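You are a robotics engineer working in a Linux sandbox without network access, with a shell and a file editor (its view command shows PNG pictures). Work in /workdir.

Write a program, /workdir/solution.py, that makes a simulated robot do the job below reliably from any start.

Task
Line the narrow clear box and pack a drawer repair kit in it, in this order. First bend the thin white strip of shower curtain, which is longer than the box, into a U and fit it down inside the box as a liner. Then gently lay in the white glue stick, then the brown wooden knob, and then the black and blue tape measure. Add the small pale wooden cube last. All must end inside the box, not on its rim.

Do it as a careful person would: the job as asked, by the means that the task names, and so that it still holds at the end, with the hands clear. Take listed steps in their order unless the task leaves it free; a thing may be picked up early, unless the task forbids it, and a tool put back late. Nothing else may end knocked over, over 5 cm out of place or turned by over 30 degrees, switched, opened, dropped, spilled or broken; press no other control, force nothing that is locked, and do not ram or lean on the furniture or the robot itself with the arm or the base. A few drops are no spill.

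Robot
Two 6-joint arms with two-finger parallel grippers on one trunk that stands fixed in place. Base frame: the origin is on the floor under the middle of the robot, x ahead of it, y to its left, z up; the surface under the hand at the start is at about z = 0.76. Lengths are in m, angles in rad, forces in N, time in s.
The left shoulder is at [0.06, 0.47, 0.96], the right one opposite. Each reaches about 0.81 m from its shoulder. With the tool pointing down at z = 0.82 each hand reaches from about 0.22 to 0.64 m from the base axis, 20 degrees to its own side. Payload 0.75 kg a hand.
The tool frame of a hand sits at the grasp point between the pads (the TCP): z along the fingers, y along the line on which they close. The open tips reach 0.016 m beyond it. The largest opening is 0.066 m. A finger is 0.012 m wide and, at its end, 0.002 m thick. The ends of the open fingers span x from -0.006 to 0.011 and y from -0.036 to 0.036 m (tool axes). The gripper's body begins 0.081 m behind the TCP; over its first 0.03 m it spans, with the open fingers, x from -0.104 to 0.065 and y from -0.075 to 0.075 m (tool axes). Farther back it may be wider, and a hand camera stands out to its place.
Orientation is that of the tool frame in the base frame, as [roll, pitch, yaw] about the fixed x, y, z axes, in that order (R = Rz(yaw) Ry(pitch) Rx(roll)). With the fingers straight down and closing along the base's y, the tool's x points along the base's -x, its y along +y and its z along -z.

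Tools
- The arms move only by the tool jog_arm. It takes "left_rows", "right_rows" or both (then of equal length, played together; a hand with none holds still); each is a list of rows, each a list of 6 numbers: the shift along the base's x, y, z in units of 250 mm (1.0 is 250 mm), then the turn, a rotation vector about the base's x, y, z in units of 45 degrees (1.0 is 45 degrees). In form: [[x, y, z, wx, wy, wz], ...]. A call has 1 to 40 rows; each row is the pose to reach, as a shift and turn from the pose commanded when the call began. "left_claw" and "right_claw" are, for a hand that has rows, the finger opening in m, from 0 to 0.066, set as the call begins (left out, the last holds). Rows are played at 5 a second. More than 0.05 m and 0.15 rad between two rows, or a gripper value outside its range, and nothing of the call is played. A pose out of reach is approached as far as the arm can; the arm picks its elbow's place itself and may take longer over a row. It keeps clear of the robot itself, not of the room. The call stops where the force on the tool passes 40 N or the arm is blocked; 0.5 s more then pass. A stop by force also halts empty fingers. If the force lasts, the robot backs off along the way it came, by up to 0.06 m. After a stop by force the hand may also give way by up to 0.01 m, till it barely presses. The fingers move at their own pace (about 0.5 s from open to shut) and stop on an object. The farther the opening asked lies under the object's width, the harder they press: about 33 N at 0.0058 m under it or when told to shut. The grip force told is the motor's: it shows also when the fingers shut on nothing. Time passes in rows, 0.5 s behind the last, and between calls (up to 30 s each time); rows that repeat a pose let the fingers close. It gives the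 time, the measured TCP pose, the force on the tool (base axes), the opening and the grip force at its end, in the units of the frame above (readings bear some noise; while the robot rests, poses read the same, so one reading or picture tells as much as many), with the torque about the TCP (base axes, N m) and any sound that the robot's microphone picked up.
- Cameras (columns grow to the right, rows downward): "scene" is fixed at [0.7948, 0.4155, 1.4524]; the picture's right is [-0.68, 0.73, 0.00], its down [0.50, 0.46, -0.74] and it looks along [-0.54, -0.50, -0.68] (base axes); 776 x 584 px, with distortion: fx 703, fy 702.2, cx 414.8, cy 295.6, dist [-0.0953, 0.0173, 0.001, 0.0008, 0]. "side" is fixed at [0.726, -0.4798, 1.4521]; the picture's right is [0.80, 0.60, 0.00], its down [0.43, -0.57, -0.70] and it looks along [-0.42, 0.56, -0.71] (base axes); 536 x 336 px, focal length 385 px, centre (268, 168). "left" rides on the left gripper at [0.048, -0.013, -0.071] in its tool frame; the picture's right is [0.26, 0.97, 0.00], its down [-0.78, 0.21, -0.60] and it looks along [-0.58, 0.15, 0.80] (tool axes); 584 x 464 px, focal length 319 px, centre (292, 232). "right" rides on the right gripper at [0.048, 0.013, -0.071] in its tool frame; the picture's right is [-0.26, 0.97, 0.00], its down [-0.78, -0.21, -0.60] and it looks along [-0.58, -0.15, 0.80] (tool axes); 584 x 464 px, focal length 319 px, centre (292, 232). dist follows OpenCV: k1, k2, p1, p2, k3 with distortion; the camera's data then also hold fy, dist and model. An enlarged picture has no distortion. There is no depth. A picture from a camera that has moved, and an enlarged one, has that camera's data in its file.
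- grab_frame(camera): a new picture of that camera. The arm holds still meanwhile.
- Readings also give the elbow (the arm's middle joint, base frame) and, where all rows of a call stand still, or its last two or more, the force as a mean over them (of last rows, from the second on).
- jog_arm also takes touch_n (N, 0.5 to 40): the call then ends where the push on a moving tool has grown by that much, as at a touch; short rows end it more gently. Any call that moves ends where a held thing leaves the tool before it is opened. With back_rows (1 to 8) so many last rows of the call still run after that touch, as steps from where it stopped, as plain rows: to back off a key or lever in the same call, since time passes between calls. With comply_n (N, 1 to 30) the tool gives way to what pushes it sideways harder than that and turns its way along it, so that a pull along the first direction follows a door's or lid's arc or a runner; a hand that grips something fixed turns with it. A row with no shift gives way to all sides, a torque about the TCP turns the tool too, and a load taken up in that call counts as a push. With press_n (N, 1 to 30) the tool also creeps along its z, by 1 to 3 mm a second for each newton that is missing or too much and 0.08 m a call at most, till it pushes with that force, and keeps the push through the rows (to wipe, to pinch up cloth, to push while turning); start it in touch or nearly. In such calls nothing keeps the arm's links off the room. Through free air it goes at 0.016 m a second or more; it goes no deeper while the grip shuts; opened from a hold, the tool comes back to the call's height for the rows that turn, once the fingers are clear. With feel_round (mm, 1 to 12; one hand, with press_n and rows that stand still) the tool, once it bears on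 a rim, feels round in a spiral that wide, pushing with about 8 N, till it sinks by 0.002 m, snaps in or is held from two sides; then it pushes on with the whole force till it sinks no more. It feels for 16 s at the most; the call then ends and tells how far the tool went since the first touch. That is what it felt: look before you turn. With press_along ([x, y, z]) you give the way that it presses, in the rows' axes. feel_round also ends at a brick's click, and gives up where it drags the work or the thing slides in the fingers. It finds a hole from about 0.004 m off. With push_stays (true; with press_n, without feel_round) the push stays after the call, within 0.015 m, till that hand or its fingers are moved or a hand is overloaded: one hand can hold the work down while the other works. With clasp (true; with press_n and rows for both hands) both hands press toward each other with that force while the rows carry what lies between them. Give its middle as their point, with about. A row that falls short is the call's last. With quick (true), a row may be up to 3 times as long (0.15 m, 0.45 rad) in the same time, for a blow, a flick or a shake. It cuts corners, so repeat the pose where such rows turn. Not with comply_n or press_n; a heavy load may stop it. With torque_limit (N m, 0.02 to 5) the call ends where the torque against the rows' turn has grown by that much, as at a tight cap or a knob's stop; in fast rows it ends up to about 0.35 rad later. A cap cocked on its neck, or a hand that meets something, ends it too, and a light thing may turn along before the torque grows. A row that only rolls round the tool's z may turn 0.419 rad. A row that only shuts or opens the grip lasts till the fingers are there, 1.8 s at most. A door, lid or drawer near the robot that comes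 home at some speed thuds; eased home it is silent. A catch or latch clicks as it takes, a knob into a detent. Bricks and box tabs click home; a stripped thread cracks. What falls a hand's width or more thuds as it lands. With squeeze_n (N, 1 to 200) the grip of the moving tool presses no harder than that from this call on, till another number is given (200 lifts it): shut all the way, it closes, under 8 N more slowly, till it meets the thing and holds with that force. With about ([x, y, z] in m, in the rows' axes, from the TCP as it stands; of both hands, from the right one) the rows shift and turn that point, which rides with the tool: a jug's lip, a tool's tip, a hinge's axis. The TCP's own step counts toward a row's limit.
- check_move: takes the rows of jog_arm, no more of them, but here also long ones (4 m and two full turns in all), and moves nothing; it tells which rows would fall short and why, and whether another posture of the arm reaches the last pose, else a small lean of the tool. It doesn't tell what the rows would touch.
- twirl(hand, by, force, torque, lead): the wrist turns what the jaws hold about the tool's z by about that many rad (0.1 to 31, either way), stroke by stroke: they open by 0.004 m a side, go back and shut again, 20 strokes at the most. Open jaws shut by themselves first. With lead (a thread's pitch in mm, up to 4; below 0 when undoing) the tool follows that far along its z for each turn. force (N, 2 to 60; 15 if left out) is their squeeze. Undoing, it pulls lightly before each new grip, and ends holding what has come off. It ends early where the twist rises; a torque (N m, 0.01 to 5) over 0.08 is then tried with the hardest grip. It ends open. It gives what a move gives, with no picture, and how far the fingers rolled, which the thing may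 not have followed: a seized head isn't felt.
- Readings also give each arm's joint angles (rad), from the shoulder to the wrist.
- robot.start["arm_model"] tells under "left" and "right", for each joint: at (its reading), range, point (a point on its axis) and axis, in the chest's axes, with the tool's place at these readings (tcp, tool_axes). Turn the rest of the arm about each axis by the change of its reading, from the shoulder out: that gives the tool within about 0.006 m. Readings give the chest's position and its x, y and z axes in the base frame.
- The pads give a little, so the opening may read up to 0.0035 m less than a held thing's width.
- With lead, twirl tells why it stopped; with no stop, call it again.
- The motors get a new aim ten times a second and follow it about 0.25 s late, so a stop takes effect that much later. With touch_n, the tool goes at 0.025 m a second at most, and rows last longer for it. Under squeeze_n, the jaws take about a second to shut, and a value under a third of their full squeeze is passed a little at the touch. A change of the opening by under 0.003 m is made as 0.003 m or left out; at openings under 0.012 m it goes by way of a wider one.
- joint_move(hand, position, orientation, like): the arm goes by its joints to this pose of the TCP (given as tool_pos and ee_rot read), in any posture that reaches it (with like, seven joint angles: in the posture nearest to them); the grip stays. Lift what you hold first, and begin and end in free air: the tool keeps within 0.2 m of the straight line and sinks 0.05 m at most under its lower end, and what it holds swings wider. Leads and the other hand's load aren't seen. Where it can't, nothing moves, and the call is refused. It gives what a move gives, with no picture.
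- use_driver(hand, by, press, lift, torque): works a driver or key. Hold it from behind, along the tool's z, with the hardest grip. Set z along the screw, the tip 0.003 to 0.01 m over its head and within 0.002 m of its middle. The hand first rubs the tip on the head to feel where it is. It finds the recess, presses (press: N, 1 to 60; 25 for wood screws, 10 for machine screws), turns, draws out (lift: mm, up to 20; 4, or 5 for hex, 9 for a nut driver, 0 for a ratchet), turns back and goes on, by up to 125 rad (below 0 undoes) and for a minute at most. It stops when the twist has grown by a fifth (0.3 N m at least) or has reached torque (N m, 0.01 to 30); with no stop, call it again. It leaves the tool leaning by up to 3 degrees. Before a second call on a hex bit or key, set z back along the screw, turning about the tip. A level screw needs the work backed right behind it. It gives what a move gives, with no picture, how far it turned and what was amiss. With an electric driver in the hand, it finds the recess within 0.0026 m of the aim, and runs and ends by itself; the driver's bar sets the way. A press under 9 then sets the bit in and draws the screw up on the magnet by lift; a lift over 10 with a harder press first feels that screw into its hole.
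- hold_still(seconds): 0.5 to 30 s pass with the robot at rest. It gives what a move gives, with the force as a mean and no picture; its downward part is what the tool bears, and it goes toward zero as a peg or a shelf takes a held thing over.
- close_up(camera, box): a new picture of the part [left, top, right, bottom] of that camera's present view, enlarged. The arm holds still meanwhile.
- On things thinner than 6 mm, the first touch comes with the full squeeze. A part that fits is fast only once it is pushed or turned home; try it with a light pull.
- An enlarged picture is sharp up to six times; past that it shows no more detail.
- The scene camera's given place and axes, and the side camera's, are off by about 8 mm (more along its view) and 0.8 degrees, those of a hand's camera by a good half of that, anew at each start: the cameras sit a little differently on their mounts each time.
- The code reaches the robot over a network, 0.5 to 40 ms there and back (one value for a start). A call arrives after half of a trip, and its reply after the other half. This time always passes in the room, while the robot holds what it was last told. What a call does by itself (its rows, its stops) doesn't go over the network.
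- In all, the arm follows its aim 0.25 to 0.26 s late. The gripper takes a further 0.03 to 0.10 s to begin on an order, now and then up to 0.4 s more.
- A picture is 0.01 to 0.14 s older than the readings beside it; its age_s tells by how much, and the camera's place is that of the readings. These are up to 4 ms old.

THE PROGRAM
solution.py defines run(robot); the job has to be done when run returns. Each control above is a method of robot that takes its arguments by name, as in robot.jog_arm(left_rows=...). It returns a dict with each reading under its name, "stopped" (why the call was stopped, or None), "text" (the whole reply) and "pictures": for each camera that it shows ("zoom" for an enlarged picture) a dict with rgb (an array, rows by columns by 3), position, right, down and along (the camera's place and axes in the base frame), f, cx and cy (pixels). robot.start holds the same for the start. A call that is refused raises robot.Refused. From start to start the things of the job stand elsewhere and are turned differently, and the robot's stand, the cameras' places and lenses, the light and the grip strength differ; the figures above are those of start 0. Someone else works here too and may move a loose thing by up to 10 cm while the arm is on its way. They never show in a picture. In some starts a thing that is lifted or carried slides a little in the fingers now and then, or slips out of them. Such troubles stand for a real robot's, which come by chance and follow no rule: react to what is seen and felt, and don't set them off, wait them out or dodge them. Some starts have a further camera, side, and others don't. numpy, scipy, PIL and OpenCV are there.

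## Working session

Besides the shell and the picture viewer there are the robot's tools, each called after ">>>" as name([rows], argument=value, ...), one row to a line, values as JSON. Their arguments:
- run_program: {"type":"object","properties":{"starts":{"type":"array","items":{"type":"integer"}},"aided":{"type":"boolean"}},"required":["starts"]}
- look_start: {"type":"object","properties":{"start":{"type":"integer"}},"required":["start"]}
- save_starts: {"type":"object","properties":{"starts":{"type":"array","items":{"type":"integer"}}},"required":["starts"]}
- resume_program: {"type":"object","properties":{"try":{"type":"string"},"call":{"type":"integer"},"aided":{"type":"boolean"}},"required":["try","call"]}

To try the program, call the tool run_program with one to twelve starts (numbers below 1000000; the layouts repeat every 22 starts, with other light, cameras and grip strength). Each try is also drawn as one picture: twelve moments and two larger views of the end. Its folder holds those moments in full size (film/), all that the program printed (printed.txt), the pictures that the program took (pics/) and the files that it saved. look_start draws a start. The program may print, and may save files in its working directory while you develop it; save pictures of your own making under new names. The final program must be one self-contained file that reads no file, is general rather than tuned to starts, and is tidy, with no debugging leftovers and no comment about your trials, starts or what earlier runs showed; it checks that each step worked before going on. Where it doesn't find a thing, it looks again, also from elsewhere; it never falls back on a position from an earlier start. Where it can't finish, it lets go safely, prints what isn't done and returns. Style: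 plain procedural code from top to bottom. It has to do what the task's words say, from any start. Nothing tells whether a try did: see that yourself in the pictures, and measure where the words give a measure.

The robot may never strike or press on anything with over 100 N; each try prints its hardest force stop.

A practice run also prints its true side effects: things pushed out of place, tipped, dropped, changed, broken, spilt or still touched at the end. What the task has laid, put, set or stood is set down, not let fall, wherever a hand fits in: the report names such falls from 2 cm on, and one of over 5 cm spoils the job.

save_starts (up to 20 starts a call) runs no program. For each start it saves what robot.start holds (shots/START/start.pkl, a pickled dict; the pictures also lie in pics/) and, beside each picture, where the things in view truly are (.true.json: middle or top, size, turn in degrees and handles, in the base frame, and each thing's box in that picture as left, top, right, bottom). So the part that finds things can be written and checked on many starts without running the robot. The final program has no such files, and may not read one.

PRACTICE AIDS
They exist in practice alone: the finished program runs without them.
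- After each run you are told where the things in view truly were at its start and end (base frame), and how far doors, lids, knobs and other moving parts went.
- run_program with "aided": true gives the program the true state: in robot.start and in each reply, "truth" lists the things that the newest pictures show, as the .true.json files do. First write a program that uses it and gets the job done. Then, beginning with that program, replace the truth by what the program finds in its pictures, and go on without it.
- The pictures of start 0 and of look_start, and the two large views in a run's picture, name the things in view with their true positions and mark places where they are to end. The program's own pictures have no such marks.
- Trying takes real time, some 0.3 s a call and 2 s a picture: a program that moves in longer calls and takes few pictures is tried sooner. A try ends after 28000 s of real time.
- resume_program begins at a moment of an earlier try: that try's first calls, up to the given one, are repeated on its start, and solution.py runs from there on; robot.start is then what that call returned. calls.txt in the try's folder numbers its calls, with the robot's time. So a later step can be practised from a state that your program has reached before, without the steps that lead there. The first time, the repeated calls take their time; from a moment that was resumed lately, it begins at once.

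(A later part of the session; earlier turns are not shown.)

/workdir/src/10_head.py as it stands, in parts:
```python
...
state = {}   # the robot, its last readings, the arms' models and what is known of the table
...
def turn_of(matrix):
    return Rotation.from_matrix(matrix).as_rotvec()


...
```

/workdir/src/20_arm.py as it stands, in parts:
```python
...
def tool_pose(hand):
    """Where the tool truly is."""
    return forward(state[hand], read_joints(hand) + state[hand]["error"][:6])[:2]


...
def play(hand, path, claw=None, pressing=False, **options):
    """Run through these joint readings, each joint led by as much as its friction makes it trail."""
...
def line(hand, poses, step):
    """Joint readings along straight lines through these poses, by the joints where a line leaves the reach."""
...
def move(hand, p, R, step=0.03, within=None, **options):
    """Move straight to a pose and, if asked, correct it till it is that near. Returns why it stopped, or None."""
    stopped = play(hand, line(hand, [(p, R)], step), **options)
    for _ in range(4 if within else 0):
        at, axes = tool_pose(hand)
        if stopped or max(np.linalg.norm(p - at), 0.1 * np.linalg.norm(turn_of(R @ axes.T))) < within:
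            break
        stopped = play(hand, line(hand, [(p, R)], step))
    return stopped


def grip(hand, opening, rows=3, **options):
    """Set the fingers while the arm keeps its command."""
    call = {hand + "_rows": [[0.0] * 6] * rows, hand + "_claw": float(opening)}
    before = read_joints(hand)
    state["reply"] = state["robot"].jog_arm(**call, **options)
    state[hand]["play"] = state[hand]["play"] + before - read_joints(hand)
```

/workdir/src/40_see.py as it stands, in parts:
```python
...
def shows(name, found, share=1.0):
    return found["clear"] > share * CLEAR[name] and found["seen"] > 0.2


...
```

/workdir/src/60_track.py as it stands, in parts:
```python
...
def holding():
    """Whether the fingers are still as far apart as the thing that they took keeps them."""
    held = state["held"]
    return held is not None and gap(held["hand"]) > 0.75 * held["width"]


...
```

```bash
cd /workdir; cat src/60_track.py src/70_liner.py
```

```text
# ---------------------------------------------------------------- moving about and keeping track

def other(hand):
    return HANDS[1 - HANDS.index(hand)]


def holding():
    """Whether the fingers are still as far apart as the thing that they took keeps them."""
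    held = state["held"]
    return held is not None and gap(held["hand"]) > 0.75 * held["width"]


def go(hand, p, R, **options):
    stopped = move(hand, p, R, **options)
    if state["held"] and not holding():
        raise Trouble("the %s slipped out of the fingers" % state["held"]["name"])
    if stopped:
        raise Trouble("the %s arm was stopped: %s" % (hand, stopped))


def within_reach(hand, p, R):
    """This place of the tool, drawn toward the shoulder as far as the arm needs to reach it."""
    inward = unit((state[hand]["point"][0] - p) * [1, 1, 0])
    return next((at for at in p + np.arange(0, 0.1, 0.01)[:, None] * inward if posture(hand, at, R) is not None), p)


def rise(hand, height=TRAVEL):
    """Lift the fingertips to that height, along the fingers at first."""
    at, axes = tool_pose(hand)
    for level, way in ((min(height, 0.075), way_out(axes)), (height, UP)):
        lift = raised(at, axes, level)[2] - at[2]
        if lift > 0.01:
            at = within_reach(hand, at + lift * way / max(way[2], 0.8), axes)
            go(hand, at, axes, step=0.015)


def travel(hand, p, R, **options):
    """Go to a pose by way of a height that clears everything on the table."""
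    rise(hand)
    go(hand, within_reach(hand, raised(p, R), R), R, **options)


def viewpoint(target, yaw, height, slant):
    """The upright tool's pose from which its camera looks down on a target from that side."""
    return (np.r_[target[:2], state["table"] + height] + heading(yaw) * ((height + 0.04) * np.tan(slant) - 0.048),
            tool_axes(yaw))


def stand_by(hand, work):
    """Put the free hand out of the other's way, where it has the box in view."""
    box = state["things"]["box"]["p"]
    y = SIDE[hand] * (max(SIDE[hand] * work[1], SIDE[hand] * box[1], -0.03) + 0.27)
    p = np.array([np.clip(box[0] - 0.03, 0.34, 0.42), y, state["table"] + 0.27])
    if np.linalg.norm(tool_pose(hand)[0] - p) > 0.03:
        travel(hand, p, tool_axes(np.arctan2(*(p - box)[1::-1])), claw=OPEN)


def look(hand):
    """A picture for finding things in, with the other hand marked as in the way."""
    view = prepare(take_picture(hand))
    p, R = tool_pose(other(hand))
    body = np.vstack([np.reshape(BODY, (-1, 3)), np.reshape(BODY, (-1, 3)) * [-1, -1, 1] * [0.3, 1, 1], disc(0.05, -0.26)])
    for part in (finger(-1, gap(other(hand))), finger(1, gap(other(hand))), body):
        hide(view, p + part @ R.T)
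    return view


def without(views, things):
    """The same pictures with these things marked as in the way."""
    views = [dict(view, free=view["free"].copy()) for view in views]
    for view, (name, thing) in itertools.product(views, things.items()):
        hide(view, thing["p"] + SHAPES[name] @ thing["R"].T)
    return views


def carried(thing, old, new):
    """A thing's pose after what it rides on has gone from one pose to another."""
    R = new["R"] @ old["R"].T
    return dict(thing, p=new["p"] + R @ (thing["p"] - old["p"]), R=R @ thing["R"])


def note(name, found):
    """Keep a thing's pose; what lies in the box moves with it."""
    things = state["things"]
    if name == "box" and name in things:
        if found["R"][:, 0] @ things[name]["R"][:, 0] < 0:
            found = dict(found, R=found["R"] @ turn(np.pi * UP))
        for packed in state["packed"]:
            things[packed] = carried(things[packed], things[name], found)
    things[name] = dict(p=found["p"], R=found["R"])


def still_there(name, views):
    """Whether the pictures show a thing about where it was; its pose is brought up to date."""
    things = state["things"]
    if name == "box":
        views = without(views, {each: things[each] for each in TURNS if each in things})
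    stays, moved = (fit(name, views, things[name]["p"], things[name]["R"], span) for span in (0.0025, 0.012))
    found = moved if moved["clear"] > stays["clear"] + 0.05 and shows(name, moved) else stays
    there = shows(name, found, 0.75)
    if there:
        note(name, found)
    return there


def search(name, hands=HANDS):
    """Look for a thing from several sides, first round where it last was, then all over the table."""
    last = state["things"].get(name, dict(p=np.array([0.4, 0.0, 0.0])))["p"]
    targets = [last] + [np.array([0.38, y, 0.0]) for y in sorted((-0.35, -0.12, 0.12, 0.35), key=lambda y: abs(y - last[1]))]
    views = []
    for target in targets:
        hand = min(hands, key=lambda each: -SIDE[each] * target[1])
        if other(hand) in hands:
            travel(other(hand), *survey_pose(other(hand), *SURVEY[-1]), claw=OPEN)
        for yaw in SIDE[hand] * np.array([0.5, 1.2, 1.9, 2.6]):
            p, R = viewpoint(target, yaw, 0.2, 0.55)
            if p[0] > 0.22 and strain(hand, p, R) < np.inf and np.linalg.norm(p - tool_pose(other(hand))[0]) > 0.22:
                travel(hand, p, R, claw=OPEN)
                views.append(look(hand))
        found = len(views) > 1 and (find(name, views, last[:2] - 0.13, last[:2] + 0.13) or find(name, views))
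        if found:
            return note(name, found)
    raise Trouble("the %s is not to be seen" % name)


def find_box_again(hand):
    """Draw the loaded hand back and let the free one look for the box."""
    rise(hand, 0.27 if state["held"]["name"] == "strip" else TRAVEL)
    at, axes = tool_pose(hand)
    go(hand, np.array([0.36, at[1] + SIDE[hand] * 0.17, at[2]]), axes)
    search("box", [other(hand)])
    stand_by(other(hand), state["things"]["box"]["p"])


def inspect(hand):
    """Two pictures of the box, one of them from above by this hand; the box's pose is brought up to date."""
    box = state["things"]["box"]
    along = SIDE[hand] * np.sign(box["R"][1, 0]) * box["R"][:, 0]
    poses = [viewpoint(box["p"], np.arctan2(along[1], along[0]), 0.17, slant) for slant in (0.4, 0.55, 0.7, 0.85)]
    travel(hand, *next((pose for pose in poses if strain(hand, *pose) < 3), poses[-1]), claw=OPEN)
    views = [look(hand), look(other(hand))]
    if not still_there("box", views):
        search("box")
    return views


# ---------------------------------------------------------------- the liner

PINCH = 0.02    # opening from which the strip is gathered up
DRAPE = [   # the fingertips' way along the box, their height over the table, and how far the hand tilts back
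    (0.09, 0.26, 1.05), (0.09, 0.195, 1.05), (0.045, 0.176, 0.87), (0.005, 0.156, 0.7), (-0.022, 0.118, 0.5),
    (-0.04, 0.068, 0.26), (-0.058, 0.049, 0.09)]


def at_tips(tips, R):
    return tips - R @ TIP, R


def pinch_pose(end, flip, lean):
    """The tool's pose for gathering up one end of the strip, with the corners of the fingertips on the table."""
    strip = state["things"]["strip"]
    along = end * strip["R"][:, 0]
    R = tool_axes(np.arctan2(along[1], along[0]) + flip * np.pi / 2, lean)
    return at_tips(strip["p"] - along * (0.092 - PINCH / 2) + 0.005 * abs(np.sin(lean)) * UP, R)


def hang_pose(end, flip, lean):
    p, R = pinch_pose(end, flip, lean)
    return p + 0.26 * UP + 0.08 * end * state["things"]["strip"]["R"][:, 0], R


def lengthwise(hand):
    """The direction along the box that leads away from this hand's shoulder."""
    along = state["things"]["box"]["R"][:, 0]
    return -SIDE[hand] * np.sign(along[1]) * along


def drape_poses(hand, flip, lean):
    """The poses that hang the strip's free end past the box's far rim and draw it back down into a U; and their cost."""
    box, away = state["things"]["box"], lengthwise(hand)
    R = tool_axes(np.arctan2(away[1], away[0]) + flip * np.pi / 2, lean)
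    poses, total = [], 0.0
    for along, height, tilt in DRAPE:
        options = [(at_tips(box["p"] + along * away + height * UP, turn(np.cross(away, UP) * (tilt + more)) @ R), more)
                   for more in (0.0, 0.15, 0.3, 0.45)]
        costs = [strain(hand, *pose) + (more / 0.2) ** 2 for pose, more in options]
        poses.append(options[np.argmin(costs)][0])
        total += min(costs) / 3
        if total == np.inf:
            break
    return poses, total


def plan_liner():
    """The hand, the strip's end, the side of the hand's camera and the lean with which the lining goes best."""
    best, plan, shell = np.inf, None, hand_points(PINCH)
    for hand, end, flip, lean in itertools.product(HANDS, (1, -1), (1, -1), (0.35, 0.5, 0.25, -0.35)):
        p, R = pinch_pose(end, flip, lean)
        room = clearance(p + shell @ R.T, state["things"])
        cost = ((abs(lean) - 0.35) / 0.05) ** 2 + (max(0.0, 0.008 - room) / 0.002) ** 2 + strain(hand, p, R) + 3 * (lean < 0)
        cost += 30 * (p[0] > state["things"]["strip"]["p"][0])      # the near end lies flat and gathers best
        if cost < best and room > 0:
            cost += strain(hand, *hang_pose(end, flip, lean)) / 3 + drape_poses(hand, flip, 0.4 * lean)[1]
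            if cost < best:
                best, plan = cost, (hand, end, flip, lean)
    if plan is None:
        raise Trouble("no arm reaches both the strip and the box")
    return plan


def pinch_strip(hand, end, flip, lean):
    """Gather up the strip's end and lift it till it hangs."""
    stand_by(other(hand), state["things"]["strip"]["p"])
    p, R = pinch_pose(end, flip, lean)
    travel(hand, p, R, claw=PINCH)
    go(hand, p + 0.04 * UP, R, within=0.003)
    if not still_there("strip", [look(hand), look(other(hand))]):
        raise Trouble("the strip is not where it was")
    p, R = pinch_pose(end, flip, lean)
    go(hand, p + 0.015 * UP, R, within=0.0015, step=0.015)
    go(hand, p - 0.007 * UP, R, step=0.005, pressing=True)
    grip(hand, 0.0, rows=6)
    state["held"] = dict(name="strip", hand=hand, width=0.0004)
    top = hang_pose(end, flip, lean)[0]
    go(hand, p + 0.25 * (top - p), R, step=0.015)
    go(hand, top, R, step=0.02)


def trace_strip(view, start, end, across):
    """How far across the line from start to end the strip lies at its start, and how clearly both its edges show."""
    offset, drift, sag = (grid.reshape(-1, 1, 1) for grid in np.meshgrid(
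        np.arange(-0.045, 0.046, 0.0015), np.arange(-0.01, 0.011, 0.002), np.arange(-0.008, 0.025, 0.008)))
    t = np.linspace(0, 1, 20)[:, None]
    path = start + offset * across + t * (end - start + (drift - 0.6 * offset) * across - sag * UP)
    image = smooth(cue(view, "strip"), view["free"], 1.0)
    inside, outside = (np.array([sample_at(image, project(view, path + side * half * across)) for side in (-1, 1)])
                       for half in (0.028, 0.032))
    scores = np.tanh((inside - outside) / STEP["strip"]).mean(axis=2)
    best = scores.sum(axis=0).argmax()
    return offset.flat[best], scores[:, best].min()


def skew_on_rim(hand, flip):
    """How far the held strip lies off the middle of the far rim, toward the hand's camera. None if the box is gone."""
    view, (p, R), away = look(other(hand)), tool_pose(hand), lengthwise(hand)
    across, tips = flip * np.cross(UP, away), p + R @ TIP
    rim = state["things"]["box"]["p"] + 0.077 * away + RIM * UP
    offset, clear = trace_strip(view, rim, rim + 0.6 * (tips - rim), across)
    for place in (tips, rim + offset * across + 0.03 * away - 0.05 * UP):
        hide(view, np.array([each + side * 0.03 * across for each in (place, rim + offset * across) for side in (-1, 1)]))
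    return (offset, clear) if still_there("box", [view]) else None


def drape(hand, flip, lean):
    """Lay the hanging strip over the box's far rim, lean the hand till it lies straight there, and draw it down."""
    for _ in range(7):
        poses, cost = drape_poses(hand, flip, lean)
        if cost == np.inf:
            raise Trouble("the box is out of the %s arm's reach" % hand)
        for k, pose in enumerate(poses):
            go(hand, *pose, step=0.009 if k else 0.02, within=0.003 if k in (0, 3, 5, 6) else None)
            if k in (3, 5):
                skew = skew_on_rim(hand, flip)
                if skew is None or abs(skew[0]) > 0.009 or skew[1] < 0.6:
                    break
                poses[k + 1:] = drape_poses(hand, flip, lean)[0][k + 1:] or poses[k + 1:]
        else:
            return
        for pose in poses[k - 1::-1]:
            go(hand, *pose, step=0.012)
        if skew is None:
            find_box_again(hand)
        else:
            leans = np.linspace(lean + np.clip(skew[0] / 0.11, -0.25, 0.25), lean, 4)
            lean = next((each for each in leans if drape_poses(hand, flip, each)[1] < np.inf), lean)
    raise Trouble("the strip does not lie straight over the box")


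def line_box():
    things = state["things"]
    for _ in range(5):
        hand, end, flip, lean = plan_liner()
        try:
            pinch_strip(hand, end, flip, lean)
            stand_by(other(hand), things["box"]["p"])
            drape(hand, flip, 0.4 * lean)
            state["held"] = None
            grip(hand, 0.012, rows=4)
            at, axes = tool_pose(hand)
            go(hand, at + 0.04 * UP, axes, step=0.008)
            view, floor, away = inspect(hand)[0], things["box"]["p"] + FLOOR * UP, lengthwise(hand)
            offset, clear = trace_strip(view, floor + 0.055 * away, floor - 0.015 * away, np.cross(UP, away))
            if abs(offset) > 0.012 or clear < 0.55:
                raise Trouble("the strip does not lie along the box's floor")
            del things["strip"]
            return
        except Trouble as trouble:
            log("TROUBLE", trouble)
            if holding():
                raise
            state["held"] = None
            grip(hand, PINCH)
            search("strip")
    raise Trouble("the strip could not be laid in")
```

```bash
cd /workdir; cat src/80_pack.py dev/dbg.py dev/brief.sh dev/mk.sh
```

```text
# ---------------------------------------------------------------- packing

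def take(name, plan):
    """Grip a thing and lift it."""
    hand, hold, things = plan["hand"], plan["hold"], state["things"]
    stand_by(other(hand), things[name]["p"])
    note(name, plan["take"])
    p, R = grip_pose(hold, things[name])
    travel(hand, p, R, claw=plan["take"]["opening"])
    hover = (things[name]["p"] + SHAPES[name] @ things[name]["R"].T)[:, 2].max() - (p + R @ TIP)[2] + 0.015
    go(hand, p + hover * way_out(R), R, within=0.002, step=0.02)
    if not still_there(name, [look(hand)]):
        raise Trouble("the %s is not where it was" % name)
    p, R = grip_pose(hold, things[name])
    go(hand, p + hover * way_out(R), R, within=0.0015, step=0.02)
    go(hand, p + 0.006 * way_out(R), R, within=0.0015, step=0.008)
    go(hand, p, R, step=0.006)
    grip(hand, 0.0, rows=5)
    if abs(gap(hand) - hold["width"]) > 0.005:
        grip(hand, plan["take"]["opening"])
        raise Trouble("the fingers did not shut on the %s" % name)
    state["held"] = dict(hold, name=name, hand=hand, width=gap(hand), home=things[name])
    if name in state["packed"]:
        state["packed"].remove(name)
    rise(hand)


def in_fingers():
    """The pose of the held thing."""
    held = state["held"]
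    p, R = tool_pose(held["hand"])
    return dict(p=p - R @ held["R"].T @ held["p"], R=R @ held["R"].T)


def check_hold(views):
    """Where the pictures show that the thing has slid in the fingers, go by its new place in them."""
    held, thing = state["held"], in_fingers()
    p, R = tool_pose(held["hand"])
    ways = np.array([np.r_[R[:, 0], 0, 0, 0], np.r_[R[:, 2], 0, 0, 0], np.r_[0, 0, 0, R[:, 1]]])
    stays, slid = (fit(held["name"], views, thing["p"], thing["R"], span, ways) for span in (0.001, 0.012))
    if shows(held["name"], slid) and slid["clear"] > stays["clear"] + 0.08:
        held.update(p=(p - slid["p"]) @ slid["R"], R=slid["R"].T @ R)


def lower(goal):
    """Set the held thing down in this pose, let go and draw back."""
    held = state["held"]
    hand, (p, R) = held["hand"], grip_pose(held, goal)
    for height in (0.04, 0.018, 0.006):
        go(hand, p + height * way_out(R), R, within=0.0015, step=0.01)
    go(hand, p, R, step=0.006)
    state["held"], state["things"][held["name"]] = None, dict(p=goal["p"], R=goal["R"])
    grip(hand, min(gap(hand) + RELEASE, OPEN), rows=4)
    go(hand, p + 0.07 * way_out(R), R, step=0.012)


def put(name):
    """Bring the held thing over its place in the box, see that the box is there, and lower it."""
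    held, things = state["held"], state["things"]
    hand = held["hand"]

    def plan():
        goal = best_grip(hand, name, held, box_goals(name, things, state["layout"]), held["width"] + RELEASE, things)
        if goal["cost"] == np.inf:
            raise Trouble("the %s arm can't bring the %s to its place" % (hand, name))
        return goal

    stand_by(other(hand), things["box"]["p"])
    for _ in range(3):
        p, R = grip_pose(held, plan())
        travel(hand, p + 0.07 * way_out(R), R)
        go(hand, p + 0.07 * way_out(R), R, within=0.003, step=0.012)
        views = [look(other(hand)), look(hand)]
        things[name] = in_fingers()
        if still_there("box", views):
            check_hold(views)
            goal = plan()
            p, R = grip_pose(held, goal)
            go(hand, p + 0.07 * way_out(R), R, within=0.002, step=0.012)
            return lower(goal)
        find_box_again(hand)
    raise Trouble("the box does not stay in its place")


def pack(name):
    things = state["things"]
    for _ in range(4):
        try:
            plan = plan_move(name, things, box_goals(name, things, state["layout"]))
            if plan["cost"] == np.inf:
                raise Trouble("no arm can bring the %s into the box" % name)
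            take(name, plan)
            put(name)
            state["packed"].append(name)
            views = inspect(plan["hand"])
            found = fit(name, views, things[name]["p"], things[name]["R"])
            if shows(name, found):
                note(name, found)
            return
        except Trouble as trouble:
            log("TROUBLE", trouble)
            if state["held"]:
                things[name] = in_fingers()
                if holding():
                    travel(state["held"]["hand"], *grip_pose(state["held"], state["held"]["home"]))
                    lower(state["held"]["home"])
                state["held"] = None
            for hand in HANDS:
                rise(hand)
            search(name)
    raise Trouble("the %s could not be packed" % name)


def run(robot):
    state.update(robot=robot, reply=robot.start, things={}, packed=[], held=None)
    for hand in HANDS:
        state[hand] = make_arm(robot.start, hand)
    views = survey()
    if not calibrate(views):
        raise Trouble("the arms could not be calibrated")
    views = [prepare(view) for view in views]
    for name in SHAPES:
        found = find(name, views)
        if found:
            note(name, found)
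    for name in SHAPES:
        if name not in state["things"]:
            search(name)
    line_box()
    state["layout"] = min(itertools.product((1, -1), repeat=2), key=packing_cost)
    for name in TURNS:
        pack(name)
    for hand in HANDS:
        stand_by(hand, state["things"]["box"]["p"])


import pickle, time, os, traceback
np.set_printoptions(suppress=True, linewidth=200, precision=4)
LOG = open("log.txt", "w")
TRUE = dict(box="ring box", strip="shower curtain scrap", stick="glue stick", knob="old wooden knob", tape="tape measure", cube="wooden block")
def log(*a):
    print(*a, file=LOG); LOG.flush()
def dump(name, o):
    pickle.dump(o, open(name, "wb"))
def snap():
    return {k: v for k, v in state.items() if k not in ("robot", "reply")}
class Spy:
    def __init__(s, r): s.r, s.n, s.start, s.truth = r, 0, r.start, None
    def __getattr__(s, k):
        if k == "Refused": return s.r.Refused
        def f(**a):
            s.n += 1; r = getattr(s.r, k)(**a)
            if "truth" in r and k == "grab_frame": s.truth = {t["name"]: t for t in r["truth"] if "centre" in t}
            if r.get("stopped"): log("STOP call", s.n, r["stopped"], "|", " ".join(l for l in r["text"].split("\n") if not l.startswith(("left_", "right_", "chest", "time_s"))))
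            elif "sound" in r["text"] or "microphone" in r["text"] or "heard" in r["text"]: log("SOUND call", s.n, " ".join(l for l in r["text"].split("\n") if not l.startswith(("left_", "right_", "chest", "time_s"))))
            return r
        return f
def wrap(name, show):
    g = globals()[name]
    def f(*a, **k):
        r = g(*a, **k); show(r, *a, **k); return r
    globals()[name] = f
def yaw_of(R): return np.degrees(np.arctan2(R[1, 0], R[0, 0]))
def _move(s, hand, p, R, *a, **k):
    if "table" not in state: return
    at, ax = tool_pose(hand)
    log("  move", hand[0], (p + R @ TIP - state["table"] * UP).round(3), "err", ((at - p) * 1e3).round(1), "%.1f" % np.degrees(np.linalg.norm(turn_of(ax @ R.T))), "F", np.round(state["reply"][hand + "_contact_force"]), "gap", gap(hand), "#%d" % state["robot"].n, s or "")
wrap("move", _move)
wrap("grip", lambda r, hand, o, **k: log("  grip", hand[0], "%.4f" % o, "gap", gap(hand), "#%d" % state["robot"].n))
COUNT = [0]; CUR = [None]
def _look(v, hand):
    COUNT[0] += 1; v["id"] = COUNT[0]; T = state["robot"].truth
    dump("v%03d.pkl" % COUNT[0], dict({k: x for k, x in v.items() if k not in ("colour", "free", "glare")}, free=np.packbits(v["free"] > 0), truth=T, things={k: dict(x) for k, x in state["things"].items()}, held=state["held"] and dict(state["held"]), cur=CUR[0], tools={h: tool_pose(h) + (gap(h),) for h in HANDS}, call=state["robot"].n))
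    o = ""
    if T:
        for n in ["box", state["held"] and state["held"]["name"], CUR[0]][:2 if state["held"] else 3]:
            t = T.get(TRUE.get(n))
            if t and n != "strip": o += " %s %s y%s t%s" % (n, t["centre"], t["yaw"], t["tilt"])
            elif t: o += " strip %s top %s" % (t["centre"], t["top_z"])
    log("  look", COUNT[0], hand[0], o)
wrap("look", _look)
_fit = fit
def fit(name, views, p, R, *a, **k):
    f = _fit(name, views, p, R, *a, **k)
    if not QUIET[0]: log("  fit", name, [v.get("id") for v in views][:6], f["p"].round(4), "y%.1f" % yaw_of(f["R"]), "moved", ((f["p"] - p) * 1e3).round(1), "clear %.2f seen %.2f" % (f["clear"], f["seen"]))
    return f
QUIET = [False]
_find = find
def find(name, views, *a):
    QUIET[0] = True; f = _find(name, views, *a); QUIET[0] = False
    log("find", name, len(views), f and (f["p"].round(4), round(yaw_of(f["R"]), 1), round(f["clear"], 2), round(f["seen"], 1)))
    return f
def announce(name, before=lambda *a: ""):
    g = globals()[name]
    def f(*a, **k):
        if name not in ("skew_on_rim", "trace_strip"): log(name.upper(), before(*a), "#%d" % state["robot"].n)
        r = g(*a, **k)
        if isinstance(r, (bool, np.bool_, tuple, str)): log(name.upper(), "->", r)
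        return r
    globals()[name] = f
for _n in ("plan_liner", "pinch_strip", "skew_on_rim", "trace_strip", "find_box_again", "inspect"): announce(_n)
announce("drape", lambda *a: a); announce("search", lambda n, *a: n); announce("put", lambda *a: a[:3]); announce("lower", lambda g: "room %.4f" % g.get("room", 1))
announce("take", lambda n, p: (n, p["hand"], "lean %.2f" % np.arccos(-p["hold"]["R"][2, 2]), "cost %.1f room %.4f %.4f" % (p["cost"], p["take"]["room"], p["put"]["room"]), state["layout"]))
def _pack(n):
    dump("state_%s.pkl" % n, snap()); CUR[0] = n; return n
announce("pack", _pack); announce("line_box", lambda: _pack("strip"))
_ch = check_hold
def check_hold(views):
    h = state["held"]; p0, R0 = h["p"].copy(), h["R"].copy(); _ch(views)
    if np.abs(h["p"] - p0).max() > 0: log("SLID", h["name"], ((p0 - h["p"]) * 1e3).round(1), np.degrees(turn_of(h["R"] @ R0.T)).round(0))
def _cal(ok, views): dump("survey.pkl", (None, views)); dump("state.pkl", snap())
wrap("calibrate", _cal)
_run = run
def run(robot):
    try: _run(Spy(robot))
    except Exception: log(traceback.format_exc()); print(traceback.format_exc()[-100:])
    log("END", state["reply"]["time_s"])
#!/bin/bash
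for f in /workdir/runs/$1/log.txt; do echo "== $(basename $(dirname $f))"; grep -E "STOP|TROUBLE|SLID|^SEARCH|TRACE_STRIP|Trouble|Error|FIND_BOX|${2:-XXXX}" $f | sed -E 's/np.float[0-9]+\(([-0-9]*\.[0-9]{0,3})[-0-9e]*\)/\1/g; s/TRACE_STRIP -> //; s/\(the readings.*//; s/; the commanded.*//' | cut -c1-130 | tr '\n' ';'; echo; done
#!/bin/bash
cd /workdir; cat src/[0-9]*.py dev/dbg.py "$@" > solution.py; python3 -m py_compile solution.py
```

```bash
cd /workdir; python3 - <<'EOF'
import re
def sub(path, a, b):
    s = open(path).read(); assert s.count(a) == 1, (path, a, s.count(a)); open(path, "w").write(s.replace(a, b))
sub("src/20_arm.py", '''    for _ in range(4 if within else 0):
        at, axes = tool_pose(hand)
        if stopped or max(np.linalg.norm(p - at), 0.1 * np.linalg.norm(turn_of(R @ axes.T))) < within:
            break
        stopped = play(hand, line(hand, [(p, R)], step))
''', '''    before = np.inf
    for _ in range(4 if within else 0):
        at, axes = tool_pose(hand)
        miss = max(np.linalg.norm(p - at), 0.1 * np.linalg.norm(turn_of(R @ axes.T)))
        if stopped or miss < within or at[2] - p[2] > max(0.003, 0.7 * before):     # something holds it up
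            break
        stopped, before = play(hand, line(hand, [(p, R)], step)), miss
''')
sub("src/60_track.py", '''    stopped = move(hand, p, R, **options)
    if state["held"] and not holding():
''', '''    stopped = move(hand, p, R, **options)
    slipped = "left the tool" in (stopped or "")
    if slipped and not state["held"]:
        stopped = move(hand, p, R, **options)
    if state["held"] and (slipped or not holding()):
        grip(state["held"]["hand"], 0.0)
    if state["held"] and not holding():
''')
sub("src/70_liner.py", '''                if skew is None or abs(skew[0]) > 0.009 or skew[1] < 0.6:
''', '''                if skew is None or (abs(skew[0]) > 0.009 or skew[1] < 0.6 if k == 3 else abs(skew[0]) > 0.018 and skew[1] > 0.6):
''')
sub("src/80_pack.py", '''    if shows(held["name"], slid) and slid["clear"] > stays["clear"] + 0.08:
''', '''    if False and shows(held["name"], slid) and slid["clear"] > stays["clear"] + 0.08:
''')
EOF
dev/mk.sh; cat dev/held.py
```

```text
from vv import *
from t2 import NAMES,tyaw
def helds(pat):
    for d in sorted(glob.glob('/workdir/runs/'+pat)):
        F=sorted(glob.glob(d+'/v*.pkl')); V=[load(f) for f in F]
        for a,b,f in zip(V,V[1:],F):
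            if a['held'] and a['held']['name']!='strip' and b['held'] and b['hand']==b['held']['hand'] and a['hand']!=b['hand'] and b['call']-a['call']==2:
                k=int(f[-7:-4]); yield d,k,b
def pose_of(b):
    h=b['held']; p,R,g=b['tools'][h['hand']]; return dict(p=p-R@h['R'].T@h['p'],R=R@h['R'].T)
if __name__=='__main__':
    ims=[]
    for d,k,b in helds(sys.argv[1]):
        n=b['held']['name']
        if n not in sys.argv[2]: continue
        th=pose_of(b); T=b['truth']; t=T[NAMES[n]]; g=b['things']['box']['p']-np.r_[T['ring box']['centre'][:2],0.76]
        c=th['p']+th['R']@(SHAPES[n].max(0)+SHAPES[n].min(0))/2
        print(d[-11:],k,n,'true-model',((t['centre']+g-c)*1e3).round(0),'tilt',t['tilt'],'model %.0f'%np.degrees(np.arccos(th['R'][2,2])))
        for kk in (k,k+1):
            v=getv(d,kk); m=project(v,c).astype(int); h=int((0.06 if n in('stick','tape') else 0.035)*v['f']/np.linalg.norm(v['C']-c))
            im=cv2.copyMakeBorder(show(v,[n],things={n:th}),300,300,300,300,cv2.BORDER_CONSTANT)
            ims.append(cv2.resize(im[300+m[1]-h:300+m[1]+h,300+m[0]-h:300+m[0]+h],(300,300),interpolation=cv2.INTER_CUBIC))
    mont(ims[:int(sys.argv[3])],'/tmp/m.png',6,250)
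```

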